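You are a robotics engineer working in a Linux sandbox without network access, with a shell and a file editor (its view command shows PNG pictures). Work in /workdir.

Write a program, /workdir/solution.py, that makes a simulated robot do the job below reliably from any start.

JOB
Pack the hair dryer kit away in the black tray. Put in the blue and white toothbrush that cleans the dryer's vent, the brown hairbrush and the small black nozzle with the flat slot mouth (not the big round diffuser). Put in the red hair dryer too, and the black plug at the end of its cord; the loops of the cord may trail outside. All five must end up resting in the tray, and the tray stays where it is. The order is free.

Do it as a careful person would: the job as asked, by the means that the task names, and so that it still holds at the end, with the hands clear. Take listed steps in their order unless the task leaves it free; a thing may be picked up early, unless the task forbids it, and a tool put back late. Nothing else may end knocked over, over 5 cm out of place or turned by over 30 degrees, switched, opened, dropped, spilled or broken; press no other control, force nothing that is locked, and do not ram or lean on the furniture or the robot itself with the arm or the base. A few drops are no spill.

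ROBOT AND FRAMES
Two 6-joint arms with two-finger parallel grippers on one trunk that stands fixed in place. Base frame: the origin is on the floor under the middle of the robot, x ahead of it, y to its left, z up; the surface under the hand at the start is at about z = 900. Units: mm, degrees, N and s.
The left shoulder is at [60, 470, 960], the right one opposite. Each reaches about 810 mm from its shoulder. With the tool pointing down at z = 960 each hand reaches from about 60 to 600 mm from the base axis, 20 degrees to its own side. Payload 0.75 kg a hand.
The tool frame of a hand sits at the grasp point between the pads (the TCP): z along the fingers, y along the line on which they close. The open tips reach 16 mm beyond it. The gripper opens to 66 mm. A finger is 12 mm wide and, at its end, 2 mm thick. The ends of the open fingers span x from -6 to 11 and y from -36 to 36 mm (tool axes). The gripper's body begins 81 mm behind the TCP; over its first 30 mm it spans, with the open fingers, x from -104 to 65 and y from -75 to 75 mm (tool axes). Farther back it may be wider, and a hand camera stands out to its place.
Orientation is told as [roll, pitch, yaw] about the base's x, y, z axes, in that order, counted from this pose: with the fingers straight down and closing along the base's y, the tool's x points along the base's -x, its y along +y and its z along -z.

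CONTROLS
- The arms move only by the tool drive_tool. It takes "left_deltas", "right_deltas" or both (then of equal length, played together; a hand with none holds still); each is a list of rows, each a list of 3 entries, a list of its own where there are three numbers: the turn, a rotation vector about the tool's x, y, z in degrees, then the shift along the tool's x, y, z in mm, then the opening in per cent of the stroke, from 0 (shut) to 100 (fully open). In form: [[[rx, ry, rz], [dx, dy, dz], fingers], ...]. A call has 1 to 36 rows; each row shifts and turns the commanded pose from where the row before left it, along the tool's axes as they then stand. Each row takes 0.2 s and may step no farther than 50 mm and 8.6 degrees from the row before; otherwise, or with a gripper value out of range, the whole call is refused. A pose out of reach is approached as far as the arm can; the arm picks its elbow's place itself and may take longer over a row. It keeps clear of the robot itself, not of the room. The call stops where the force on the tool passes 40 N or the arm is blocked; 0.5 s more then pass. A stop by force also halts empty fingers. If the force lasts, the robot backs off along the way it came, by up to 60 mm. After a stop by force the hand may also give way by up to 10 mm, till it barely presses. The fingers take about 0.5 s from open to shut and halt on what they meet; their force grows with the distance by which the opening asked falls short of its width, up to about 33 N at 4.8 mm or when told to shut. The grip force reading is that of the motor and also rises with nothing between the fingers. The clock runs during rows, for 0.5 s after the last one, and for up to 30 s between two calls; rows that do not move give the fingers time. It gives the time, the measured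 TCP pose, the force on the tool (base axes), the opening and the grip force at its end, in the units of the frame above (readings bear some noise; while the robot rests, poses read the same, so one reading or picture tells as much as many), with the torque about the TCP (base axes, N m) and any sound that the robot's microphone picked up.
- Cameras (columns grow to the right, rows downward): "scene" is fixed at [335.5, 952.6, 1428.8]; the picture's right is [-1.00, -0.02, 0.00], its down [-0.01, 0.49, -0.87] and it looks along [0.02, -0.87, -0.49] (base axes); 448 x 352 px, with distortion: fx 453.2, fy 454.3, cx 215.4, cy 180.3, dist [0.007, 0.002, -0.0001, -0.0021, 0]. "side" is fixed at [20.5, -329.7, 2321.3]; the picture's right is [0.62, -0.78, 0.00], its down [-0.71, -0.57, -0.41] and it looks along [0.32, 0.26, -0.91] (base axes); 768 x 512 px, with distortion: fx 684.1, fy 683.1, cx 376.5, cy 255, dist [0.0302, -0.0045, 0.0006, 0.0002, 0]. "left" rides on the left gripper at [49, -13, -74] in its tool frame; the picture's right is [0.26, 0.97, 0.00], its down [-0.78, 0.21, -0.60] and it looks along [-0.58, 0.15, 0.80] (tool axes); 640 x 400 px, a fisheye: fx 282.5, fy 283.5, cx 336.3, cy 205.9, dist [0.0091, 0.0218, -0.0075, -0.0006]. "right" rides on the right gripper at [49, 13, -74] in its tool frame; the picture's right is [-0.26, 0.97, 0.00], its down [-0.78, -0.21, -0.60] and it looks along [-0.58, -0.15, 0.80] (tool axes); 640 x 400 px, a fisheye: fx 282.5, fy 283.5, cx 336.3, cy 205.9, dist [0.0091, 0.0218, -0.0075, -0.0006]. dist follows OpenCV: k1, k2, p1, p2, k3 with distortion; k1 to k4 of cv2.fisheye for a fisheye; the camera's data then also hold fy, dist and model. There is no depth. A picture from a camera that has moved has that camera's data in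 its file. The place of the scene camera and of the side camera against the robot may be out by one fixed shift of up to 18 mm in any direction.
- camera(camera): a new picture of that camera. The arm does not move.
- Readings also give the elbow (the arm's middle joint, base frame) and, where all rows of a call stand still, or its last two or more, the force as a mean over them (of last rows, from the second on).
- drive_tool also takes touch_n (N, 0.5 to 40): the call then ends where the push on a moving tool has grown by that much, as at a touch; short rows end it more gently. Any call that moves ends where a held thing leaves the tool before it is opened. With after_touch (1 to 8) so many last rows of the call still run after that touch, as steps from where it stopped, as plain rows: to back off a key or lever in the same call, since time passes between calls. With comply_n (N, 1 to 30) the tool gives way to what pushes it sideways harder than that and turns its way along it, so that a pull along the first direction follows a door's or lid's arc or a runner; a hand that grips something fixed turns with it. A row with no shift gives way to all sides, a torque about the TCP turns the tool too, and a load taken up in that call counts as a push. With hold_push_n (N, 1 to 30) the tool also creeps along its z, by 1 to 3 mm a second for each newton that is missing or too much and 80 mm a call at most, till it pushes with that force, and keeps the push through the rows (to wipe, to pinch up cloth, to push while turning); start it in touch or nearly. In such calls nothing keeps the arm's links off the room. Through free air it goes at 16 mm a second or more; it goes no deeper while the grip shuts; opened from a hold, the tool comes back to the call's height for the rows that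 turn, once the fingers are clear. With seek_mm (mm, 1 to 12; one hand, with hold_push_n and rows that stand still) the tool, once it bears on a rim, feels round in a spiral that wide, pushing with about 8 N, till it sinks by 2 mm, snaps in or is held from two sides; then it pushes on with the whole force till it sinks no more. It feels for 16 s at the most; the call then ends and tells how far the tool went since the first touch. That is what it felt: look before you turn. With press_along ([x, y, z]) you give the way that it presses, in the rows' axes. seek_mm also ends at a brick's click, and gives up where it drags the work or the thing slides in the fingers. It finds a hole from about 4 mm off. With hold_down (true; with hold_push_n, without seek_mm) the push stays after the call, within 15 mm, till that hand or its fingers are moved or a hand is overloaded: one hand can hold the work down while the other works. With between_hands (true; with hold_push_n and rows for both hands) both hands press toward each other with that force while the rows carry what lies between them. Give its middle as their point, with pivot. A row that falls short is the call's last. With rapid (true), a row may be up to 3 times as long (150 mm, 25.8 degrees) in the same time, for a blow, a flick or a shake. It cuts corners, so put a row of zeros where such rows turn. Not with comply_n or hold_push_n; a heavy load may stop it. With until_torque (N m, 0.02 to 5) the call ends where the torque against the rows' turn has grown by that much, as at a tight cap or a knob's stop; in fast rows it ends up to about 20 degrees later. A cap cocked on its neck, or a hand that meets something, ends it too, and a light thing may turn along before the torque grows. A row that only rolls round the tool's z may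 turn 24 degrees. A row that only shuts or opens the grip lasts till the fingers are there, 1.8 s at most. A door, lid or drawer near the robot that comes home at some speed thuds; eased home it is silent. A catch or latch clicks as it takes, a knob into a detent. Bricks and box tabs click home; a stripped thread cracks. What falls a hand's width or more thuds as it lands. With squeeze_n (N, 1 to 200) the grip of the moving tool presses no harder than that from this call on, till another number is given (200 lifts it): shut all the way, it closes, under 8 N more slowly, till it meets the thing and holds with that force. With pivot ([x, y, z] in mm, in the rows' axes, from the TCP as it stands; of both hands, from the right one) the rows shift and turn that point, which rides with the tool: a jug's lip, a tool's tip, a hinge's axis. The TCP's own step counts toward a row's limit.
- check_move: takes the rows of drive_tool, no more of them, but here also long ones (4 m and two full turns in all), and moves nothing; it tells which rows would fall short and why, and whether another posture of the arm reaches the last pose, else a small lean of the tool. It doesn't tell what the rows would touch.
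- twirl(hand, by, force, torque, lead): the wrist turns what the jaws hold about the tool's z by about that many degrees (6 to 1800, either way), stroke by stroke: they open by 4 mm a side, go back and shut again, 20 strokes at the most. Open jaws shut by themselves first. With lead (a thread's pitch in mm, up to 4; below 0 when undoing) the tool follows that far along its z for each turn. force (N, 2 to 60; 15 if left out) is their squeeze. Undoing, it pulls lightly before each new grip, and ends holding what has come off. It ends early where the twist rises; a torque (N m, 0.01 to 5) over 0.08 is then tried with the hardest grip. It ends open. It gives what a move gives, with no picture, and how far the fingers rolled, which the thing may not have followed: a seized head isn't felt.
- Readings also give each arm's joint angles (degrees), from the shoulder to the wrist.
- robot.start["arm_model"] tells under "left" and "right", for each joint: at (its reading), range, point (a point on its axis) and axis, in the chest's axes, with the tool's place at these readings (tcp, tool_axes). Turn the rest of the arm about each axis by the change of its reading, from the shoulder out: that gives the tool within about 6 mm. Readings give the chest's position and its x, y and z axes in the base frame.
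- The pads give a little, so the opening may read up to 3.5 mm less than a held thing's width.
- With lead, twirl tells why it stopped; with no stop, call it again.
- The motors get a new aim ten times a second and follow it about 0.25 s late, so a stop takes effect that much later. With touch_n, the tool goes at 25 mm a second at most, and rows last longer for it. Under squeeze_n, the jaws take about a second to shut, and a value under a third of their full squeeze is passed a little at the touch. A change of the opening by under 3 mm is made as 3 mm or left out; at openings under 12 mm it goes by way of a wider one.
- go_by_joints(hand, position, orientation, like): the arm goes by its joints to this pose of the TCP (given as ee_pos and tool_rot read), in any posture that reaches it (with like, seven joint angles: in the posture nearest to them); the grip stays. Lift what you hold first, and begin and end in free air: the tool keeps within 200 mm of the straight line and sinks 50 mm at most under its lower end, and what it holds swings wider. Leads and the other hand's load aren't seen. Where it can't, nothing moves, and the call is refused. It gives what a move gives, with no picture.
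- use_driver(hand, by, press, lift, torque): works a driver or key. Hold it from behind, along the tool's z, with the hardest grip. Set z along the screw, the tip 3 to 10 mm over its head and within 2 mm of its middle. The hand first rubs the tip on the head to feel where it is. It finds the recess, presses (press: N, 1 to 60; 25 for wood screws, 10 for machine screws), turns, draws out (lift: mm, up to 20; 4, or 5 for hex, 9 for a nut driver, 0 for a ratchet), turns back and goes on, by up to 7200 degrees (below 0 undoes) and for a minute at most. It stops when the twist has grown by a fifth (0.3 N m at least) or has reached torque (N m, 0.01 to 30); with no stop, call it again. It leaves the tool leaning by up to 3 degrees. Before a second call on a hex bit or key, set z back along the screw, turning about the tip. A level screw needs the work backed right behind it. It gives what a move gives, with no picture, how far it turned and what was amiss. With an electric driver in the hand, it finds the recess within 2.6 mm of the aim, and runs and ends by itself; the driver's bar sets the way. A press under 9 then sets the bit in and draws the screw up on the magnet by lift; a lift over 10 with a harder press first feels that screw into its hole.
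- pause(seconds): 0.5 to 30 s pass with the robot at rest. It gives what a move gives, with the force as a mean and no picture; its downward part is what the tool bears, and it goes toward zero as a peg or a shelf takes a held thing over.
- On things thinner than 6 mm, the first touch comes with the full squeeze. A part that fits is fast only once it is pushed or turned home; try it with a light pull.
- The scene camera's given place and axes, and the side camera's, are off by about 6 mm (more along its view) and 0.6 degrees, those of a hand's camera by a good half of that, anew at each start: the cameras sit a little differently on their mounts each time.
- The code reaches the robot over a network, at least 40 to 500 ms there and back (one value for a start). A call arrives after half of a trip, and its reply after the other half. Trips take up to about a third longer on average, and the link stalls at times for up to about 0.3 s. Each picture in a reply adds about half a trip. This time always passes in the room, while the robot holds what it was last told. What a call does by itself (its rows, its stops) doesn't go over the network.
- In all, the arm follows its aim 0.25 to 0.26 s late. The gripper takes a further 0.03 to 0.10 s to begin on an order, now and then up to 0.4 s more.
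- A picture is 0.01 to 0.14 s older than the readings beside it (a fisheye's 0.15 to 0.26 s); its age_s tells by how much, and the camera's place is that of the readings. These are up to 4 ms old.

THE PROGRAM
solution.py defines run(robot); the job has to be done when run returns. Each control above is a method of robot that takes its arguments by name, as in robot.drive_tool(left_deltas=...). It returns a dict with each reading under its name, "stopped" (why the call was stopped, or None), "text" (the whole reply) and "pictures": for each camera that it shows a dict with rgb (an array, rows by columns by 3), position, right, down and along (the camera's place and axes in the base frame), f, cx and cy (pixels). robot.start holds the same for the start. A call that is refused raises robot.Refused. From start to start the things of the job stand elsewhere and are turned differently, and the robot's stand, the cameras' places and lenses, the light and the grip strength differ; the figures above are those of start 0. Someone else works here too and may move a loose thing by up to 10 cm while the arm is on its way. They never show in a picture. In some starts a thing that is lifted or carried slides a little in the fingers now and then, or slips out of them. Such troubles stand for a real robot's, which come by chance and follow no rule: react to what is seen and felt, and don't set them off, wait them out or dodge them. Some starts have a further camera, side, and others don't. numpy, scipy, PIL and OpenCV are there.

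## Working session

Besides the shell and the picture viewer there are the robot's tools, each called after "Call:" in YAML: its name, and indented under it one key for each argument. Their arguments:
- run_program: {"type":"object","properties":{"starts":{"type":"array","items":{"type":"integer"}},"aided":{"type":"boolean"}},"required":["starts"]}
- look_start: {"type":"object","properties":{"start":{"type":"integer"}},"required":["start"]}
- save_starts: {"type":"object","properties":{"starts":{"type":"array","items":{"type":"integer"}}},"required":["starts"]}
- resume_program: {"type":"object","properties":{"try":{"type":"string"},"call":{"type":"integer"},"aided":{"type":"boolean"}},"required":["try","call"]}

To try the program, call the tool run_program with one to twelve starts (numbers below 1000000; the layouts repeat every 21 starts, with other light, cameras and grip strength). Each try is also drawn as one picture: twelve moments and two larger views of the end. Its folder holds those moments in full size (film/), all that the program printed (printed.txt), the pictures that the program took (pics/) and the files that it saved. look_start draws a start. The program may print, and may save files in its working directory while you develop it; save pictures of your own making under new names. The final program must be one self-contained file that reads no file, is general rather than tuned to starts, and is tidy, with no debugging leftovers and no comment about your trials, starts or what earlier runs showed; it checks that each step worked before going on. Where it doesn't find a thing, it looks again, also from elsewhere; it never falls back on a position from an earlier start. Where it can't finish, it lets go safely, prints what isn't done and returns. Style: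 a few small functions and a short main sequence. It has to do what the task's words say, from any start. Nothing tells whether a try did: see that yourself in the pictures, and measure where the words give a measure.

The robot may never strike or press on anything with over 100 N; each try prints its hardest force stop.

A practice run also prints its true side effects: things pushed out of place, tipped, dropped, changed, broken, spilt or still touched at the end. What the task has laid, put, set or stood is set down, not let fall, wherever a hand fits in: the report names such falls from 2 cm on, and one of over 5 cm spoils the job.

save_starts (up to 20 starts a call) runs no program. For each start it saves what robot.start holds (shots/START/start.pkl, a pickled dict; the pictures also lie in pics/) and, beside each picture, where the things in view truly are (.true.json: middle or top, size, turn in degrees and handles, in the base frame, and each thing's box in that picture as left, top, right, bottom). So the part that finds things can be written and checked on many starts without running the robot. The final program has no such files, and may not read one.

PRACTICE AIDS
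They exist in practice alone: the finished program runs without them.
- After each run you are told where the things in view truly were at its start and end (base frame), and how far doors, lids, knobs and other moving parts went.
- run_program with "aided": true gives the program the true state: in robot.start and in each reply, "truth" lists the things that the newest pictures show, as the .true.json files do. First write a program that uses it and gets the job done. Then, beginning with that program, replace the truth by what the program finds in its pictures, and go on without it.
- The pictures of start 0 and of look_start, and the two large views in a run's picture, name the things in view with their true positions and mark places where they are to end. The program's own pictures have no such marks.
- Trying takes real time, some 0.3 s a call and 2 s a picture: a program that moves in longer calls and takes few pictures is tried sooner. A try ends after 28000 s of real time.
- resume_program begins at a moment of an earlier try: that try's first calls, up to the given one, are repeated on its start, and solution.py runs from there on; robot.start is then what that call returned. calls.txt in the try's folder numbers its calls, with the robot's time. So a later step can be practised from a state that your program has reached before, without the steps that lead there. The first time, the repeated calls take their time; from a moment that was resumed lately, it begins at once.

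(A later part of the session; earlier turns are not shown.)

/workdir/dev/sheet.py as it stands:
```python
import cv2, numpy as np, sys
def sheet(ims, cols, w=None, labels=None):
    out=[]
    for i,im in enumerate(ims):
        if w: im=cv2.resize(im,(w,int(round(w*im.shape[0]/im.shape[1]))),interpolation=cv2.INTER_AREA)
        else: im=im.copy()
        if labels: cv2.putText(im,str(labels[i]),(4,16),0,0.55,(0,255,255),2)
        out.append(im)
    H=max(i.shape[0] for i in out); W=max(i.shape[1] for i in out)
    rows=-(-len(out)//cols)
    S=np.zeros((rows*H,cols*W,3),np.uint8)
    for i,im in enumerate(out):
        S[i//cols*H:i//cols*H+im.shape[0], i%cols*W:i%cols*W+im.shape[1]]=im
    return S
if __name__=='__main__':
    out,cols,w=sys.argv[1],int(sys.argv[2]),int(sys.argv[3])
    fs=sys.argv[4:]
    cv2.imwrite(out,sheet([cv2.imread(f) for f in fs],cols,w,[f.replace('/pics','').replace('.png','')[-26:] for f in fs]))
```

```bash
cd /workdir; cat src/d_plan.py
```

```text
# ---------------------------------------------------------------- planning

RANDOM = np.random.default_rng(0)


def first(entries):
    return entries[0]


@cache
def profile(thing):
    """A map of how high a thing stands, round its origin."""
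    grid, heights = grid_round((0, 0), 160, 2, 1), 0
    for _, points in thing.parts:
        faces = ConvexHull(points).equations
        levels = -grid @ faces[:, [0, 1, 3]].T / np.where(np.abs(faces[:, 2]) > 1e-6, faces[:, 2], 1e-6)
        top, bottom = levels[..., faces[:, 2] >= -1e-6].min(-1), levels[..., faces[:, 2] < -1e-6].max(-1)
        heights = np.maximum(heights, top * (top >= bottom))
    return np.float32(heights)


class Relief:
    """A map of how high the counter, the tray and the things on them stand."""
    CORNER, CELL, CELLS = np.array([100., -800.]), 2., (850, 400)

    def __init__(self, tray, lying):
        grid = np.stack(np.meshgrid(*map(np.arange, self.CELLS[::-1])), -1) * self.CELL + self.CORNER
        gap, self.widened = rim_gap(tray, grid), {}
        self.heights = np.select([gap > 0, gap > -11], [FLOOR, RIM], COUNTER).astype(np.float32)
        for thing, place in lying:
            layer = cv2.remap(profile(thing), np.float32(to_frame(place, grid) / 2 + 80), None, cv2.INTER_NEAREST)
            self.heights = np.maximum(self.heights, (layer + rest_height(tray, place)) * (layer > 0), dtype=np.float32)

    def sample(self, layer, points):
        cells = np.clip(np.round((points[..., :2] - self.CORNER) / self.CELL), 0, np.array(self.CELLS[::-1]) - 1).astype(int)
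        return layer[cells[..., 1], cells[..., 0]]

    def height(self, points, margin):
        """The greatest height within the margin round each point."""
        if margin not in self.widened:
            self.widened[margin] = cv2.dilate(self.heights, cv2.getStructuringElement(cv2.MORPH_ELLIPSE, (margin + 1,) * 2))
        return self.sample(self.widened[margin], points)

    def room(self, points):
        """How far the tray's floor is free round each point."""
        return self.sample(self.CELL * cv2.distanceTransform(np.uint8(self.heights == FLOOR), cv2.DIST_L2, 5), points)


def hand_points(poses, opening):
    """The corners of the fingers, the gripper's body and its cameras, and the way of the fingertips as they shut."""
    corners = [(x, opening / 2 + y, z) for xs, y, z in (((-6, 11), 3, 16), ((-9, 12), 9, 2), ((-12, 14), 16, -15), ((-16, 16), 26, -40))
               for x in xs] + [(-25, 75, -81), (25, 75, -81), (65, 25, -72), (-60, 30, -81), (-104, 30, -81)]
    corners += [(0, opening * share, 16) for share in (.2, .3, .4)]
    corners = np.array(corners + [(x, -y, z) for x, y, z in corners])
    return poses[..., None, :3] + corners @ np.swapaxes(tool_axes(poses), -1, -2)


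def hand_at(place, grasps, height):
    """The hand's poses for grasps (slide, height, turn, lean, roll) of a thing at a place. Broadcasts."""
    slide, above, turn, lean, roll = np.moveaxis(grasps, -1, 0)
    x, y = np.moveaxis(from_frame(place, np.stack([slide, 0 * slide], -1)), -1, 0)
    return np.stack(np.broadcast_arrays(x, y, height + above, place[..., 2] + turn, lean, roll), -1)


def grasps_of(thing):
    """The ways to hold a thing with the fingertips above what it lies on, and a cost for each."""
    height, _, opening = thing.grip
    grasps = np.array(list(product(thing.slides, [0], thing.turns, range(-25, 41, 5), range(-thing.roll, thing.roll + 1, 4))), float)
    lowest = hand_points(hand_at(np.zeros(3), grasps, 0), opening)[..., 2].min(-1)
    grasps[:, 1] = np.maximum(height - 16 * (1 - np.cos(np.radians(grasps[:, 3]))), min(height - 16, 2) - lowest)
    slide, _, turn, lean, roll = grasps.T
    return grasps, np.abs(slide) / 12 + np.abs(wrap(2 * turn)) / 25 + (lean / np.where(lean > 0, 14, 10)) ** 2 + 8 * (roll / thing.roll) ** 2


def reach_cost(arm, poses):
    """What speaks against poses for which the arm has to stretch, with the room to lift from them."""
    stretch = np.linalg.norm(arm.wrist(raised(poses, 35)), axis=-1)
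    return (np.maximum(stretch - 565, 0) / 9) ** 2 + 1e3 * (stretch > 598)


def hand_cost(arm, poses, opening, relief, surface):
    """What speaks against having the hand at these poses: the arm's limits, or things in its way."""
    cost, points = reach_cost(arm, poses) + 1e3 * (np.abs(arm.twist(poses)) > 160), hand_points(poses, opening)
    for margin, weight in ((0, 100), (4, 8), (8, 3), (14, 1)):
        height = relief.height(points, margin)
        cost = cost + weight * ((height > surface) & (height + margin > points[..., 2])).any(-1)
    return cost


def crowding(room):
    return (np.maximum(24 - room, 0) / 5) ** 2


def wish(thing, slots, tray, where):
    """What speaks against places in the tray's frame: the cord is to lead out over the right rim, uncrossed."""
    x, y, yaw = slots.T
    if thing is DRYER:
        plug = to_frame(tray, where[PLUG])[0] if PLUG in where else -TRAY[0]
        return ((yaw - 85) / 12) ** 2 + np.abs(y + 30) / 20 + (np.maximum(min(plug, -90) + 100 - x, 0) / 10) ** 2
    if thing is PLUG:
        return ((yaw - 165) / 20) ** 2 + ((y + 70) / 10) ** 2 + ((x + 115) / 10) ** 2
    return 20 * ((x > -30) & (y < 0))   # behind the dryer, where only a high lift would bring it


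class Choices:
    """The grasps with which a thing can be taken from where it lies, and the places in the tray for it."""

    def __init__(self, scene, thing, overhang=False):
        tray, place, others = scene.tray, scene.where[thing], scene.others(thing)
        self.thing, self.relief, surface = thing, Relief(tray, others), rest_height(tray, place)
        around = Relief(tray, others + [(BARREL, place)]) if thing is DRYER else self.relief
        grasps, cost = grasps_of(thing)
        cost += RANDOM.uniform(0, 8 * max(scene.tries[thing] - 1, 0), len(cost))   # what has failed twice is tried another way
        self.grasps = {}
        for arm in scene.arms:
            total = cost + hand_cost(arm, scene.grasp_pose(thing, grasps), thing.grip[2], around, surface)
            good = [i for i in np.argsort(total) if total[i] < 1e3][:200]
            if good:
                self.grasps[arm] = grasps[good], total[good]
        slots = np.array(list(product(range(-150, 151, 10), range(-100, 101, 10), range(*thing.yaws))), float)
        places, outline = from_frame(tray, slots) + [0, 0, tray[2]], footprint(thing)
        outline = outline[outline[:, 0] > -12] if overhang else outline
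        room = self.relief.room(from_frame(places[:, None], outline)).min(-1)
        fingers = np.array([[0, 1], [0, -1]]) * (thing.grip[1] / 2 + 12)
        self.places = places[room > 3]
        self.outlines = from_frame(self.places[:, None], np.r_[outline, fingers])
        if not self.grasps or not len(self.places):
            raise Trouble(f'no way to bring the {thing.name} into the tray')
        self.place_cost = (crowding(room) + wish(thing, slots, tray, scene.where))[room > 3]
        self.cost = self.place_cost + np.min([(cost + reach_cost(arm, hand_at(self.places[:, None], grasps, FLOOR))).min(1)
                                              for arm, (grasps, cost) in self.grasps.items()], 0)


def arrange(choices, tray):
    """Books a place for each thing by moving them in turn; gives the first thing's cost for crowding the rest."""
    corner = tray[:2] - 220
    cells = [np.int32((c.outlines - corner) / 2) for c in choices]

    def crowded(k, booked):
        free = np.ones((220, 220), np.uint8)
        for other in booked.keys() - {k}:
            for _, points in choices[other].thing.parts:
                fill(free, (from_frame(choices[other].places[booked[other]], points[:, :2]) - corner) / 2, 0)
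        room = cv2.distanceTransform(free, cv2.DIST_L2, 3) - cv2.distanceTransform(1 - free, cv2.DIST_L2, 3)
        return crowding(2 * np.minimum(room, 99)[cells[k][..., 1], cells[k][..., 0]].min(-1))

    def attempt():
        booked = {}
        for noise in (8, 2, 0, 0):
            for k in RANDOM.permutation(len(choices)):
                booked[k] = np.argmin(choices[k].cost + crowded(k, booked) + noise * RANDOM.gumbel(size=len(cells[k])))
        return sum(choices[k].cost[i] + crowded(k, booked)[i] / 2 for k, i in booked.items()), booked

    return crowded(0, min((attempt() for _ in range(15 * len(choices) - 14)), key=first)[1])


Plan = namedtuple('Plan', 'cost thing arm grasp goal carrying')


def held_at(poses, grasp):
    """The places of a thing that is held with the grasp by a hand at the poses."""
    places = poses[..., [0, 1, 3]] - [0, 0, grasp[2]]
    return from_frame(places, (-grasp[0], 0, 0)) + places * [0, 0, 1]


def route(arm, thing, grasp, start, goal, relief):
    """A low way to carry a thing, straight or by a point to the side: its cost, and its corners at the height needed."""
    def way(*corners):
        poses = np.vstack([arm.path(a, b, 15) for a, b in pairwise(corners)])
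        under = relief.height(from_frame(held_at(poses, grasp)[:, None], footprint(thing)), 6).max()
        points = hand_points(poses, thing.grip[1])
        height = max(under + grasp[1], (relief.height(points, 6) - points[..., 2] + poses[:, 2:3]).max()) + 16
        cost = np.clip(height - COUNTER - grasp[1] - 40, 0, 25) + 3 * (len(poses) / len(straight) - 1)
        return cost, [raised(corner, height - corner[2]) for corner in corners]

    straight = arm.path(start, goal, 15)
    ways, marks = [way(start, goal)], straight[np.linspace(0, len(straight) - 1, 5).astype(int)]
    for spot, turn, aside in product(marks[1:4], marks[::2], range(-120, 121, 40)) if ways[0][0] > 2 else ():
        via = np.r_[spot[0] + aside, spot[1:3], turn[3:]]
        if via[0] > FRONT + 60 and reach_cost(arm, via) < 6 and abs(arm.twist(via)) < 160:
            ways.append(way(start, via, goal))
    return min(ways, key=first)


def plan_move(scene, thing, later, overhang=False):
    """The best arm, grasp and place in the tray for a thing, carried low and leaving room for the later ones.

    If no arm can take the dryer all the way, it is first laid over the rim, where the other arm reaches it."""
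    own, rest, plans = Choices(scene, thing, overhang), [], []
    for other in later:
        with suppress(Trouble):
            rest.append(Choices(scene, other))
    extra = arrange([own] + rest, scene.tray)
    places = np.argsort(own.cost + extra)[:400]
    for arm, (grasps, cost) in own.grasps.items():
        puts = hand_at(own.places[places, None], grasps, FLOOR)
        totals = cost + (own.place_cost + extra)[places, None] + hand_cost(arm, puts, thing.grip[1] + 14, own.relief, FLOOR)
        plans += [Plan(total.min(), thing, arm, grasps[total.argmin()], goal, 0) for total, goal in zip(totals, own.places[places])]
    best = plans[0]._replace(cost=np.inf)
    for plan in sorted(plans, key=first)[:40]:
        if plan.cost < best.cost:
            poses = scene.grasp_pose(thing, plan.grasp), hand_at(plan.goal, plan.grasp, FLOOR)
            carrying = route(plan.arm, thing, plan.grasp, *poses, own.relief)[0]
            best = min(best, plan._replace(cost=plan.cost + carrying, carrying=carrying), key=first)
    if thing is DRYER and best.cost > 30 and not overhang and rim_gap(scene.tray, scene.where[DRYER][:2]) < -50:
        return plan_move(scene, thing, [], overhang=True)
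    if best.cost > 1e3:
        raise Trouble(f'no way to bring the {thing.name} into the tray')
    return best


def next_move(scene, todo):
    """The plan for the first thing that can be carried low, else for the one that is carried best; or none."""
    plans = []
    for thing in todo:
        with suppress(Trouble):
            plans.append(plan_move(scene, thing, [other for other in todo if other is not thing]))
            if plans[-1].carrying < 8:
                break
    return min(plans, key=lambda plan: plan.carrying, default=None)
```

```bash
cd /workdir; cat src/e_handle.py src/f_job.py dev/truth.py dev/spy.py
```

```text
# ---------------------------------------------------------------- handling

SAFE = 1025.   # the TCP's height between jobs


def above(arm, pose):
    """The pose drawn back to the safe height."""
    return arm.within_reach(backed(pose, max(SAFE - pose[2], 0) / -tool_axes(pose)[2, 2]))


def travel(arm, goal):
    """Takes the empty hand up, over to the goal and down to it."""
    if arm.pose[2] < SAFE - 15:
        arm.move(above(arm, arm.pose), step=20)
    arm.opening = STROKE
    arm.move(above(arm, goal))
    if goal[2] < SAFE:
        arm.move(goal, step=20)


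def park(arm):
    pose = np.r_[arm.shoulder[:2] + [230, 60 * arm.side], 1100, 0, 0, 0]
    if np.linalg.norm(arm.pose[:3] - pose[:3]) > 30:
        travel(arm, pose)


def look(arm):
    arm.read(arm.robot.pause(seconds=.5))
    return View(arm, arm.robot.camera(camera=arm.name)['pictures'][arm.name])


def tour(arm, poses, middle=(0, 0)):
    """Views from poses, which are given for the left arm and counted from the middle."""
    views = []
    for pose in np.array(poses) * [1, arm.side, 1, arm.side, 1, arm.side] + [*middle[:2], 0, 0, 0, 0]:
        with suppress(Trouble):
            travel(arm, arm.within_reach(pose, 575))
            views.append(look(arm))
    return views


def take(arm, thing, pose):
    """Comes down round a thing in steps that correct each other, and shuts the fingers on it."""
    arm.opening = thing.grip[2]
    for distance, allowed in (32, 25), (18, 12), (7, 12), (0, 7.5):
        miss = arm.move(backed(pose, distance), step=8)
        trace('   take', distance, arm.pose - backed(pose, distance))
        if miss > allowed:
            raise Trouble(f'the fingers met something over the {thing.name}')
    arm.set_fingers(0)
    trace('   width', arm.width)
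    check_hold(arm, thing)


def holds(arm, thing):
    return arm.opening == 0 and .45 * thing.grip[1] < arm.width < thing.grip[1] + 12


def check_hold(arm, thing):
    if not holds(arm, thing):
        raise Trouble(f'the {thing.name} is not in the fingers')


def bring(arm, thing, plan, relief):
    """Lifts the held thing just clear of what is in its way, carries it over and sets it down."""
    start, put = arm.pose, hand_at(plan.goal, plan.grasp, FLOOR)
    corners = route(arm, thing, plan.grasp, start, put, relief)[1]
    trace('   height', corners[0][2] - start[2], len(corners))
    way = [pose for a, b in pairwise(corners) for pose in arm.path(a, b, 110)]
    for pose in (raised(start, 15), corners[0], *way, *(raised(put, height) for height in (21, 11, 5, 1))):
        arm.move(arm.within_reach(pose, 598), step=20 if pose[2] > corners[0][2] - 1 else 8)
        trace('   bring', pose[:3], arm.pose - pose, arm.width)
        check_hold(arm, thing)


def let_go(arm, thing, plan, relief):
    """Opens the fingers a little and draws back. A thing that is still in the air is lowered first."""
    under = relief.height(from_frame(held_at(arm.pose, plan.grasp), footprint(thing)), 0).max()
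    if holds(arm, thing) and arm.pose[2] > under + plan.grasp[1] + 8:
        with suppress(Trouble):
            arm.move(raised(arm.pose, under + plan.grasp[1] - arm.pose[2]), step=6)
    arm.set_fingers(min(max(arm.width, thing.grip[1]) + 14, STROKE))
    arm.move(arm.within_reach(backed(arm.pose, 35), 598), step=10)


# ---------------------------------------------------------------- the job

SWEEP = [(250, 380, 1170, 0, 5, 0), (300, 380, 1170, 0, 28, 0), (450, 370, 1120, 0, 32, 0), (400, 260, 1120, 90, 0, 0),
         (330, 150, 1120, -10, 15, 0)]
ROUND_TRAY = [(-170, 20, 1110, -10, 20, 0), (-70, 50, 1090, -75, 12, 0), (-80, 80, 1080, -130, 0, 10), (-40, 130, 1090, -30, 25, 0),
              (-70, 40, 1090, 50, 0, -10)]
ERRORS = np.array([1, .6, .6, 3, 3, 3, .35, .35, .35])   # how far an arm's errors may be from zero


def apart(place, other):
    """How far two places are apart, with a degree counted as a millimetre."""
    return np.linalg.norm([*(place - other)[:2], wrap(place[2] - other[2])])


class Scene:
    """The arms, and where the tray and the things were last seen."""

    def __init__(self, robot):
        self.arms = [Arm(robot, 'left'), Arm(robot, 'right')]
        self.tray, self.where, self.tries = None, {}, Counter()

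    def use(self, arm):
        for other in self.arms:
            if other is not arm:
                park(other)
        return arm

    def others(self, thing):
        return [(other, place) for other, place in self.where.items() if other is not thing]

    def grasp_pose(self, thing, grasp):
        return hand_at(self.where[thing], grasp, rest_height(self.tray, self.where[thing]))

    def unpacked(self):
        return [thing for thing in KIT if thing not in self.where or rim_gap(
            self.tray, from_frame(self.where[thing], footprint(thing))).min() < -10]

    def note(self, thing, sightings):
        """Takes the best sighting for the thing's place, if in doubt the nearest; with no good one, the thing is lost."""
        before, good = self.where.pop(thing, np.zeros(3)), []
        sightings = list(sightings)
        for score, place in sightings:
            if thing is NOZZLE:   # it is the same when turned round
                place[2] = before[2] + wrap(2 * (place[2] - before[2])) / 2
            if score > thing.enough and not mistaken(thing, place, self.others(thing)):
                good.append((score - .06 * min(apart(place, before) / 40, 1), place))
        if good:
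            self.where[thing] = max(good, key=first)[1]
        trace('   note', thing.name, np.round(self.where.get(thing, 0)), truth(thing), '|', *[f'{s.score:.2f} {np.round(s.place)}' for s in sorted(sightings, key=rank)[:3]])

    def follow(self, thing, views, half):
        self.note(thing, locate(thing, views, self.tray, self.where[thing], half))

    def follow_tray(self, views):
        tray, agreeing = max((fit_tray(views, self.tray, ERRORS / 1e3, gates) for gates in (GATES[3:], GATES)), key=lambda fit: fit[1])
        trace('   tray', tray, agreeing, truth(None))
        if agreeing > 150:
            self.tray = tray


def survey(scene):
    """Looks over the counter with both hands, calibrates them on the tray and finds the things."""
    views = []
    for arm in scene.arms:
        sweep = tour(scene.use(arm), SWEEP)
        place_camera(sweep)
        views += sweep
    tray = spot_tray(views)
    for arm in scene.arms[::-1]:
        views += tour(scene.use(arm), ROUND_TRAY, tray)
    tray, agreeing = fit_tray(views, tray, ERRORS if scene.tray is None else ERRORS / 5)
    trace('survey', tray, agreeing, truth(None), *[x for a in scene.arms for x in (a.errors, a.eye)])
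    if agreeing < 500:
        raise Trouble('the tray is not found')
    scene.tray = tray
    for thing in BY_SIZE:
        if thing not in scene.where:
            scene.note(thing, search(thing, views, tray, scene.others(thing)))


def peek(scene, place):
    """A view from close over a place, by the nearer hand."""
    arm = scene.use(min(scene.arms, key=lambda arm: np.linalg.norm(place[:2] - arm.shoulder[:2])))
    x, y = place[:2] - arm.shoulder[:2]
    travel(arm, above(arm, np.r_[place[:2], RIM - 10, np.degrees(np.arctan2(y, x)), 10, 0]))
    return look(arm)


def inspect(scene, arm, handled):
    """Looks at the tray from all round, at what lies in or by it, and at what was just handled."""
    travel(arm, above(arm, arm.pose))
    views = [look(arm)] + tour(arm, ROUND_TRAY[:4], scene.tray)
    scene.follow_tray(views)
    for thing in BY_SIZE:
        if thing in scene.where and (thing is handled or rim_gap(scene.tray, scene.where[thing][:2]) > -50):
            scene.follow(thing, [peek(scene, scene.where[thing])] if thing.black else views, 100)


def aim(scene, thing, plan):
    """Looks at a thing from above and from close by; gives the pose for the grasp if it still lies as planned."""
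    arm, planned = plan.arm, scene.where[thing]
    for close in False, True:
        pose = scene.grasp_pose(thing, plan.grasp)
        arm.move(arm.within_reach(backed(pose, 65), 595), step=20) if close else travel(arm, above(arm, pose))
        scene.follow(thing, [look(arm)], 100)
        if thing not in scene.where or apart(scene.where[thing], planned) > 22:
            raise Trouble(f'the {thing.name} is not where it was')
    return scene.grasp_pose(thing, plan.grasp)


def pack(scene, plan):
    """Brings a thing into the tray, and looks at where it has come to lie."""
    thing = plan.thing
    scene.tries[thing] += 1
    trace('PLAN', thing.name, plan.arm.name, plan.cost, 'grasp', plan.grasp, 'goal', plan.goal, to_frame(scene.tray, plan.goal))
    arm, relief = scene.use(plan.arm), Relief(scene.tray, scene.others(thing))
    pose = aim(scene, thing, plan)
    try:
        take(arm, thing, pose)
        plan.grasp[1] += arm.pose[2] - pose[2]   # the height at which it is really held
        bring(arm, thing, plan, relief)
    finally:
        scene.where[thing] = held_at(arm.pose, plan.grasp)
        let_go(arm, thing, plan, relief)
        inspect(scene, arm, thing)


def run(robot):
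    scene, surveys = Scene(robot), 0
    for _ in range(40):
        try:
            todo = [thing for thing in scene.unpacked() if thing in scene.where and scene.tries[thing] < 7]
            if len(scene.where) < len(KIT) and surveys < 4:
                surveys += 1
                survey(scene)
            elif plan := next_move(scene, todo):
                pack(scene, plan)
            else:
                break
        except (Trouble, robot.Refused) as trouble:
            print(f'Trying again: {trouble}.')
            trace('TROUBLE', trouble)
    for arm in scene.arms:
        with suppress(Trouble, robot.Refused):
            park(arm)
    missing = [thing.name for thing in scene.unpacked()]
    print(f'Not done: not seen in the tray: {", ".join(missing)}.' if missing else 'Done: all five things lie in the tray.')


def true_places(things):
    T = {t['name']: t for t in things}; out = {}
    def at(t, yaw, u, v=0): return np.r_[from_frame((*t['centre'][:2], yaw), (u, v)), wrap(yaw)]
    if 'accessory tray' in T: t = T['accessory tray']; out['tray'] = at(t, (t['yaw'] + 180) % 180 - 90, 0)
    if 'hair dryer switch' in T:
        t = T['hair dryer switch']; out['hair dryer'] = at(t, np.degrees(np.arctan2(t['axis'][1], t['axis'][0])) + 182, 9, -5)
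    if 'hair dryer plug' in T: t = T['hair dryer plug']; out['plug'] = at(t, t['yaw'] + 90, 0)
    if 'toothbrush' in T: t = T['toothbrush']; out['toothbrush'] = at(t, t['yaw'], -22)
    if 'hairbrush' in T: t = T['hairbrush']; out['hairbrush'] = at(t, t['yaw'], -30)
    if 'concentrator nozzle' in T: t = T['concentrator nozzle']; out['nozzle'] = at(t, t['yaw'], 0)
    return out


import pickle as _pickle
_STATE = []
_look = look
def look(arm):
    v = _look(arm); _STATE.append((arm.name, arm.errors, arm.eye)); trace('   look', len(_STATE) - 1, 'call', len(_LOG) - 1, arm.name, arm.pose) if len(_STATE) > 20 else 0; return v
_LOG = []
np.set_printoptions(suppress=True, linewidth=200)
_F = open('trace.txt', 'w')
def trace(*a):
    import builtins
    builtins.print(*[np.round(x, 1) if isinstance(x, (np.ndarray, float, np.floating)) else x for x in a], file=_F, flush=True)
_TRUE = {}
def truth(thing):
    return 'TRUE ' + str(np.round(_TRUE.get(thing.name if thing else 'tray', 0)))
class _Spy:
    def __init__(s, robot):
        s._r = robot; s.start = robot.start; s.Refused = robot.Refused; _LOG.append(('start', {}, robot.start))
    def __getattr__(s, name):
        def call(**kw):
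            rep = getattr(s._r, name)(**kw); _LOG.append((name, kw, rep))
            if rep.get('pictures') and 'truth' in rep: _TRUE.update(true_places(rep['truth']))
            return rep
        return call
_run = run
def run(robot):
    try: _run(_Spy(robot))
    except Exception:
        import traceback; trace(traceback.format_exc()); raise
    finally: _pickle.dump(_LOG, open('log.pkl', 'wb')); _pickle.dump(_STATE, open('state.pkl', 'wb'))
```

```bash
cd /workdir/dev; cat tr.sh lib.py; ls ../runs | tail -30; bash tr.sh 014_start88 220
```

```text
grep -v "take\|bring\|look\|width\|height" /workdir/runs/$1/trace.txt | sed 's/\.  */ /g; s/\[ */[/g; s/\.\]/]/g' | cut -c1-${2:-170}
import sys,glob,json,pickle,time; sys.path.insert(0,'/workdir/dev')
for _f in sorted(glob.glob('/workdir/src/[a-f]_*.py'))+['/workdir/dev/truth.py']: exec(compile(open(_f).read(),_f,'exec'))
from sheet import sheet
def trace(*a): pass
def truth(t): return ''
np.set_printoptions(linewidth=200,suppress=True,precision=1)
def save(fn,rgb): cv2.imwrite(fn,np.ascontiguousarray(rgb[...,::-1]))
class Fake:
    def __init__(s,start): s.start=start
def shot(s):
    d=pickle.load(open(f'/workdir/shots/{s}/start.pkl','rb')); th=[]
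    for f in glob.glob(f'/workdir/shots/{s}/pics/*.true.json'): th+=json.load(open(f))['things']
    P=true_places(th)
    if 'hair dryer' not in P or 'plug' not in P:
        c=np.array([t for t in th if t['name']=='hair dryer'][0]['centre'][:2]); P['hair dryer']=np.r_[c+[22.5,21.4],-57.5]; P['plug']=np.r_[c+[-227,296],180]
    return d,P
def load(d):
    """views of a run: (view, truth places at that time)"""
    L=pickle.load(open(f'/workdir/runs/{d}/log.pkl','rb')); st=L[0][-1]; arms={n:Arm(Fake(st),n) for n in('left','right')}
    s=int(d.split('start')[1]); P=dict(shot(s%21)[1]); out=[]
    for e in L[1:]:
        r=e[-1]
        if 'left_ee_pos' in r:
            for a in arms.values(): a.read(r)
        if 'truth' in r and r.get('pictures'): P.update(true_places(r['truth']))
        for c,p in r.get('pictures',{}).items():
            if c in arms: out.append((View(arms[c],p),dict(P)))
    return arms,out
ERR=np.array([1.,.6,.6,3,3,3,.35,.35,.35])
def dif(p,q,th): 
    d=np.r_[to_frame(q,p[:2]),wrap(p[2]-q[2])]
    if th is NOZZLE: d[2]=wrap(2*d[2])/2
    return d
def draw(v,th,place,surface,im=None,col=(0,255,0)):
    im=v.picture['rgb'].copy() if im is None else im
    for c,pts in th.parts:
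        u=v.pixels(from_frame(place,pts)+[0,0,surface]); cv2.polylines(im,[np.int32(cv2.convexHull(np.float32(u))*16)],True,col if c else (255,255,0),1,cv2.LINE_AA,4)
    return im
def replay(d):
    """views of a full run with the calibration of the first survey"""
    arms,out=load(d); S=pickle.load(open(f'/workdir/runs/{d}/state.pkl','rb'))
    for name,err,eye in S[::-1][:max(len(S)-20,1)]: arms[name].errors,arms[name].eye=err,eye
    return arms,out
009_start0
009_start2
009_start5
009_start8
010_start105
010_start108
010_start109
010_start113
010_start114
010_start116
010_start121
010_start123
011_start2
011_start6
012_start46
012_start50
012_start51
012_start53
013_start63
013_start66
013_start67
013_start71
013_start72
013_start74
014_start104
014_start86
014_start88
014_start92
014_start94
014_start96
survey [566.1  78.4   0.7] 2350 TRUE [567 79 1] [-0.8 -0.3  0.8  2 0.1 -3.5  0.1 -0.2 -0.4] [44.7 -14.9 -69.6] [-0.7  0.4 -0.3  1 1.5 -0.3  0.1 -0.5  0.5] [48.3  13.8 -74.9]
   note hair dryer [674 -364 -62] TRUE [670 -361 -59] | 0.75 [674 -364 -62] 0.49 [684 -376 -64] 0.42 [698 -496 126]
   note hairbrush [504 526 -106] TRUE [509 527 -106] | 0.76 [504 526 -106] 0.76 [504 526 -106] 0.33 [458 344 78]
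   note toothbrush [550 267 26] TRUE [555 270 27] | 0.66 [550 267 26] 0.66 [550 268 26] 0.65 [536 262 -154]
   note nozzle [416 274 0] TRUE [419 275 0] | 0.84 [416 274 0] 0.84 [416 274 0] 0.84 [416 274 0]
   note plug [426 -90 -178] TRUE [426 -90 -178] | 0.90 [426 -90 -178] 0.90 [428 -90 -178] 0.90 [428 -90 -178]
PLAN plug right 25.3 grasp [0 18.8 180 30 4 ] goal [446.8  16.9 190.7] [-120 -60 190.7]
   note plug [425 -91 -178] TRUE [426 -90 -178] | 0.84 [425 -91 -178] 0.84 [425 -91 -178] 0.25 [503 -40 160]
   note plug [425 -91 -178] TRUE [426 -90 -178] | 0.83 [425 -90 -178] 0.83 [425 -91 -178] 0.63 [366 -93 2]
   tray [566.1  74.7   1 ] 843 TRUE [567 75 1]
   note plug [438 8 174] TRUE [438 10 177] | 0.43 [438 8 174] 0.39 [438 14 -175] 0.19 [535 -58 8]
PLAN hair dryer right 30.3 grasp [0 33.5  0 40 24 ] goal [527.6  -6 61 ] [-40 -80 61]
   note hair dryer [676 -369 -62] TRUE [670 -361 -59] | 0.70 [676 -369 -62] 0.70 [675 -368 -62] 0.24 [647 -316 118]
   note hair dryer [673 -365 -62] TRUE [670 -361 -59] | 0.53 [673 -365 -62] 0.53 [674 -365 -60] 0.19 [656 -330 114]
   tray [565.7  75 1 ] 726 TRUE [567 75 1]
   note hair dryer [526 -0 54] TRUE [528 -4 58] | 0.54 [526 -0 54] 0.54 [526 1 53] 0.24 [579 -51 70]
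   note plug [428 -12 172] TRUE [428 -10 174] | 0.47 [428 -12 172] 0.24 [481 -91 -152] 0.21 [430 4 -180]
PLAN hair dryer left 29.0 grasp [0 34.1 180 15 28 ] goal [536.2  44.5  66 ] [-30 -30 66]
   note hair dryer [529 -9 60] TRUE [528 -4 58] | 0.43 [529 -9 60] 0.43 [529 -8 60] 0.21 [551 -50 78]
   note hair dryer [530 -11 60] TRUE [528 -4 58] | 0.38 [530 -11 60] 0.38 [530 -11 60] 0.21 [478 48 -134]
TROUBLE the left arm stopped: stopped in row 3 (left hand): the force on the tool passed its limit at 40 N (the readings are from after the stop); the commanded pose is now the measured one
PLAN hair dryer right 34.0 grasp [0 30 0 40 -16] goal [536.4  34.5  61 ] [-30 -40 61]
   note hair dryer [537 7 46] TRUE [536 -0 52] | 0.63 [537 7 46] 0.51 [532 -3 50] 0.24 [590 -53 80]
   note hair dryer [540 -0 50] TRUE [536 -0 52] | 0.52 [540 -0 50] 0.51 [540 -1 50] 0.25 [580 36 -146]
   tray [566.2  74.9   0.9] 752 TRUE [567 75 1]
   note hair dryer [535 32 53] TRUE [536 27 57] | 0.52 [535 32 53] 0.51 [535 32 52] 0.13 [609 -50 108]
   note plug [429 -10 176] TRUE [428 -9 179] | 0.55 [429 -10 176] 0.54 [429 -9 178] 0.22 [486 -83 88]
PLAN hairbrush left 16.8 grasp [-20 22.6   0 20 -4 ] goal [594.9 155.3 340.9] [30 80 340.9]
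   note hairbrush [508 534 -106] TRUE [509 527 -106] | 0.74 [508 534 -106] 0.74 [508 534 -106] 0.25 [517 562 76]
   note hairbrush [508 536 -106] TRUE [509 527 -106] | 0.73 [508 536 -106] 0.73 [508 536 -106] 0.27 [514 562 80]
   tray [567.2  74.5   1.1] 881 TRUE [569 75 1]
   note hair dryer [528 27 49] TRUE [537 27 57] | 0.39 [528 27 49] 0.37 [538 22 58] 0.09 [602 -65 -54]
   note hairbrush [598 153 -19] TRUE [608 151 -19] | 0.78 [598 153 -19] 0.77 [597 153 -18] 0.58 [500 199 -16]
   note plug [430 -9 178] TRUE [429 -9 179] | 0.50 [430 -9 178] 0.48 [430 -8 178] 0.21 [474 -85 112]
PLAN toothbrush left 7.7 grasp [0 17.3 180 5 4 ] goal [447.2  72.2 111.1] [-120 0 111.1]
   note toothbrush [547 266 26] TRUE [555 270 27] | 0.71 [547 266 26] 0.71 [547 266 26] 0.70 [534 260 -154]
   note toothbrush [546 266 26] TRUE [555 270 27] | 0.76 [534 260 -152] 0.73 [546 266 26] 0.73 [546 266 26]
   tray [567.4  74.4   1 ] 976 TRUE [569 75 1]
   note hair dryer [528 27 49] TRUE [537 27 57] | 0.36 [538 23 60] 0.34 [528 27 49] 0.29 [364 -40 36]
   note hairbrush [598 153 -19] TRUE [608 151 -19] | 0.72 [598 153 -19] 0.71 [598 152 -18] 0.44 [500 199 -16]
   note toothbrush [449 72 111] TRUE [448 80 111] | 0.84 [449 72 111] 0.84 [449 72 110] 0.70 [454 59 -70]
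   note plug [430 -9 178] TRUE [429 -9 179] | 0.51 [430 -12 172] 0.50 [430 -9 178] 0.22 [475 -84 112]
PLAN nozzle left 1.3 grasp [0 19 180 0 0] goal [476.2 142.8 151 ] [-90 70 151]
   note nozzle [462 126 -68] TRUE [510 316 -6] | 0.48 [462 126 -68] 0.35 [450 166 -72] 0.14 [460 226 0]
TROUBLE the nozzle is not where it was
```

```bash
cd /workdir/dev; bash tr.sh 014_start94 220; cat r3.py r4.py r6.py mv.py
```

```text
survey [523.7  83.9   0.6] 2667 TRUE [520 80 0] [-1.2 -0.1  0.5  1.9  0.2 -1.3 -0.1 -0.2  0.3] [50.3 -14 -75.6] [1 0.2  0.2 -2 -2.1  1.2 -0.3 -0.4  0.3] [42.1  12 -68.7]
   note hair dryer [684 -357 -62] TRUE [670 -361 -59] | 0.57 [684 -357 -62] 0.41 [710 -490 126] 0.31 [696 -372 -60]
   note hairbrush [356 408 48] TRUE [360 410 46] | 0.73 [356 408 48] 0.73 [356 408 48] 0.33 [334 386 -136]
   note toothbrush [662 267 164] TRUE [653 264 163] | 0.73 [662 267 164] 0.71 [661 266 164] 0.70 [660 266 164]
   note nozzle [484 276 -60] TRUE [484 272 120] | 0.86 [484 276 -60] 0.86 [484 276 -60] 0.39 [490 274 -30]
   note plug [434 -86 -176] TRUE [426 -90 -178] | 0.98 [434 -86 -176] 0.98 [434 -86 -176] 0.76 [434 -86 -178]
PLAN plug right 13.8 grasp [0 18.3 180 20 4 ] goal [424.6   2.9 190.6] [-100 -80 190.6]
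   note plug [431 -88 -178] TRUE [426 -90 -178] | 0.79 [431 -88 -178] 0.79 [431 -88 -178] 0.22 [446 -87 16]
   note plug [432 -88 -178] TRUE [426 -90 -178] | 0.77 [432 -88 -178] 0.77 [432 -88 -178] 0.20 [444 -88 18]
   tray [522.8  82.3   0.4] 959 TRUE [519 79 0]
   note plug [422 -2 178] TRUE [415 -4 -180] | 0.46 [422 -2 178] 0.43 [422 -1 -179] 0.21 [528 -50 8]
PLAN hair dryer right 27.5 grasp [0 33.5  0 40 24 ] goal [513.5   2.2  60.4] [-10 -80 60.4]
   note hair dryer [682 -360 -62] TRUE [670 -361 -59] | 0.66 [682 -360 -62] 0.66 [684 -360 -62] 0.23 [658 -312 118]
   note hair dryer [682 -356 -56] TRUE [670 -361 -59] | 0.55 [682 -356 -56] 0.53 [682 -358 -62] 0.19 [664 -322 116]
   tray [523.2  82.4   0.4] 792 TRUE [519 79 0]
   note hair dryer [514 11 56] TRUE [510 5 58] | 0.59 [514 11 56] 0.59 [513 13 55] 0.24 [568 -42 84]
   note plug [417 -9 176] TRUE [411 -12 175] | 0.54 [417 -9 176] 0.51 [417 -8 176] 0.48 [359 -6 -2]
PLAN hair dryer left 22.0 grasp [0 32.8   0 -10 -28 ] goal [523.5  42.4  60.4] [0 -40 60.4]
   note hair dryer [513 9 58] TRUE [510 5 58] | 0.46 [513 9 58] 0.46 [514 8 58] 0.17 [505 -25 -126]
   note hair dryer [513 9 58] TRUE [510 5 58] | 0.45 [513 9 58] 0.45 [513 9 58] 0.16 [504 -25 -118]
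   tray [521.6  82.7   0.8] 946 TRUE [519 79 0]
   note hair dryer [529 36 54] TRUE [527 34 55] | 0.40 [529 36 54] 0.40 [529 36 55] 0.11 [589 -26 -102]
   note plug [414 -2 -174] TRUE [408 -4 -171] | 0.55 [357 -11 12] 0.54 [414 -2 -174] 0.54 [415 -2 -174]
PLAN hairbrush left 20.3 grasp [0 21.1 180 25 0 ] goal [590.3 173.7 180.8] [70 90 180.8]
   note hairbrush 0 TRUE [360 410 46] | 0.35 [358 412 46] 0.32 [360 412 46] 0.23 [346 388 -138]
TROUBLE the hairbrush is not where it was
survey [522.5  82.7   0.5] 2562 TRUE [519 79 0] [-1.3 -0.1  0.5  1.9  0.2 -1.5 -0.1 -0.2  0.3] [50.3 -14 -75.5] [1.1  0.2  0.2 -2 -2.1  1.3 -0.3 -0.4  0.3] [42.2  12.1 -68.8]
   note hairbrush [357 410 46] TRUE [360 410 46] | 0.77 [357 410 46] 0.77 [357 410 46] 0.34 [334 386 -136]
PLAN hairbrush left 21.5 grasp [0 23 180 25 -4] goal [601.7 173.4 180.5] [80 90 180.5]
   note hairbrush 0 TRUE [360 410 46] | 0.31 [358 412 46] 0.31 [358 412 46] 0.23 [346 383 -136]
TROUBLE the hairbrush is not where it was
survey [522 82.4   0.5] 2577 TRUE [519 79 0] [-1.3 -0.1  0.5  1.9  0.3 -1.4 -0.1 -0.2  0.3] [50.3 -14 -75.5] [1.1  0.1  0.2 -2 -2 1.3 -0.3 -0.4  0.3] [42.2  12 -68.8]
   note hairbrush [356 410 46] TRUE [360 410 46] | 0.76 [356 410 46] 0.76 [356 410 46] 0.33 [334 386 -136]
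PLAN hairbrush left 21.8 grasp [0 23 180 25 -4] goal [601.2 173.1 180.5] [80 90 180.5]
   note hairbrush 0 TRUE [360 410 46] | 0.31 [358 412 46] 0.31 [358 411 46] 0.23 [346 382 -136]
TROUBLE the hairbrush is not where it was
survey [522.5  82.2   0.5] 2582 TRUE [519 79 0] [-1.2 -0.1  0.5  1.9  0.2 -1.5 -0.1 -0.2  0.3] [50.2 -14.1 -75.5] [1.1  0.1  0.2 -2 -2 1.3 -0.3 -0.4  0.3] [42.3  12 -68.7]
   note hairbrush [357 410 46] TRUE [360 410 46] | 0.76 [357 410 46] 0.76 [357 410 46] 0.33 [334 386 -136]
PLAN hairbrush left 27.1 grasp [0 23.2 180 30 4 ] goal [601.7 172.9 180.5] [80 90 180.5]
   note hairbrush 0 TRUE [360 410 46] | 0.33 [358 412 46] 0.33 [358 412 46] 0.21 [347 391 -140]
TROUBLE the hairbrush is not where it was
PLAN toothbrush left 4.6 grasp [0 18.4 180 30 0 ] goal [491.8 161.9 190.5] [-30 80 190.5]
   note toothbrush [662 267 162] TRUE [653 264 163] | 0.71 [662 267 162] 0.71 [662 267 162] 0.67 [674 263 -16]
   note toothbrush [660 267 164] TRUE [653 264 163] | 0.69 [660 267 164] 0.69 [660 267 164] 0.68 [673 263 -16]
   tray [521.9  82.3   0.5] 944 TRUE [519 79 0]
   note hair dryer 0 TRUE [527 34 55] | 0.32 [532 33 56] 0.32 [532 33 56] 0.23 [696 -37 158]
   note toothbrush [492 162 -169] TRUE [485 158 -170] | 0.87 [492 162 -169] 0.87 [492 162 -170] 0.72 [507 165 12]
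   note plug [414 -2 -174] TRUE [408 -4 -171] | 0.55 [414 -3 -174] 0.55 [414 -2 -174] 0.54 [357 -12 12]
PLAN nozzle left 0.0 grasp [0 19 0 0 0] goal [402 71.3 270.5] [-120 -10 270.5]
   note nozzle [484 276 -60] TRUE [484 272 120] | 0.74 [484 276 -60] 0.74 [484 276 -60] 0.74 [484 276 -60]
   note nozzle [482 276 -62] TRUE [484 272 120] | 0.84 [482 276 -62] 0.84 [482 276 -62] 0.84 [482 276 -62]
   tray [522.1  82.5   0.6] 827 TRUE [519 79 0]
   note toothbrush [494 163 -169] TRUE [485 158 -170] | 0.95 [494 163 -169] 0.94 [494 163 -170] 0.75 [509 166 12]
   note nozzle [403 71 -86] TRUE [401 67 94] | 0.59 [403 71 -86] 0.58 [403 71 -86] 0.58 [403 71 -85]
   note plug [413 -2 -174] TRUE [408 -4 -171] | 0.53 [413 -2 -174] 0.53 [413 -2 -174] 0.49 [356 -10 10]
from lib import *
ims=[];lab=[]
for spec in sys.argv[1:]:
    d,ids=spec.split(':'); arms,out=replay(d)
    for i in map(int,ids.split(',')):
        ims.append(np.uint8(255*(out[i][0].picture['rgb']/255.)**.7)); lab.append(f'{d[4:]} {i}')
save('/workdir/v/a.png',sheet(ims,3,500,lab))
"""crops round the true plug in raw views"""
from lib import *
ims=[];lab=[]
name=sys.argv[1]; th={t.name:t for t in KIT}[name]
for spec in sys.argv[2:]:
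    d,ids=spec.split(':'); arms,out=replay(d)
    for i in map(int,ids.split(',')):
        v,P=out[i]; u=v.pixels(np.r_[P[name][:2],914.]); 
        M=np.float32([[3,0,150-3*u[0]],[0,3,150-3*u[1]]])
        im=cv2.warpAffine(v.picture['rgb'],M,(300,300),flags=cv2.INTER_CUBIC)
        ims.append(np.uint8(255*np.clip(im/110.,0,1)**.8)); lab.append(f'{d[9:]} {i}')
save('/workdir/v/a.png',sheet(ims,5,None,lab))
from lib import *
ims=[];lab=[]
name=sys.argv[1]; th={t.name:t for t in KIT}[name]
for spec in sys.argv[2:]:
    d,ids=spec.split(':'); arms,out=replay(d)
    tray0=fit_tray([v for v,P in out[:20]],out[0][1]['tray'],ERR/1e3)[0]; off=tray0-out[0][1]['tray']; c0=out[0][1]['tray']
    def conv(p): return np.r_[from_frame(tray0,to_frame(c0,p[:2])),p[2]+off[2]]
    for i in map(int,ids.split(',')):
        v,P=out[i]; t=conv(P[name]); tray=conv(P['tray']); sf=rest_height(tray,t); g=grid_round(t,60,.5,sf+10)
        L,=v.from_above([v.light],g); ev=evidence(v,th,tray,sf,g,.5)
        gr=lambda x: np.uint8(255*np.clip(x,0,1))[...,None].repeat(3,2)
        a=gr(L/.35)
        for c,pts in th.parts:
            sh=on_plane(v.camera()[1],from_frame(t,pts)+[0,0,sf]-v.camera()[1],sf+10); cv2.polylines(a,[np.int32(cv2.convexHull(np.float32((sh[:,:2]-t[:2])*2+120)))],True,(0,255,0),1)
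        ims.append(np.vstack([a,gr(L/.35)]+[gr(e/2+.5) for e in ev[3:]])); lab.append(f'{d[9:]} {i}')
save('/workdir/v/a.png',sheet(ims,6,None,lab))
"""when did things move (truth in every reply)"""
from lib import *
for d in sys.argv[1:]:
    L=pickle.load(open(f'/workdir/runs/{d}/log.pkl','rb')); last={}; print(d)
    for i,e in enumerate(L):
        r=e[-1]
        if 'truth' not in r or not (r.get('pictures')): continue
        P=true_places(r['truth'])
        for k,p in P.items():
            if k in last and (np.linalg.norm(p[:2]-last[k][1][:2])>6 or abs(wrap(p[2]-last[k][1][2]))>6): print('  call',last[k][0],'->',i,k,last[k][1],'->',p)
            last[k]=(i,p)
```

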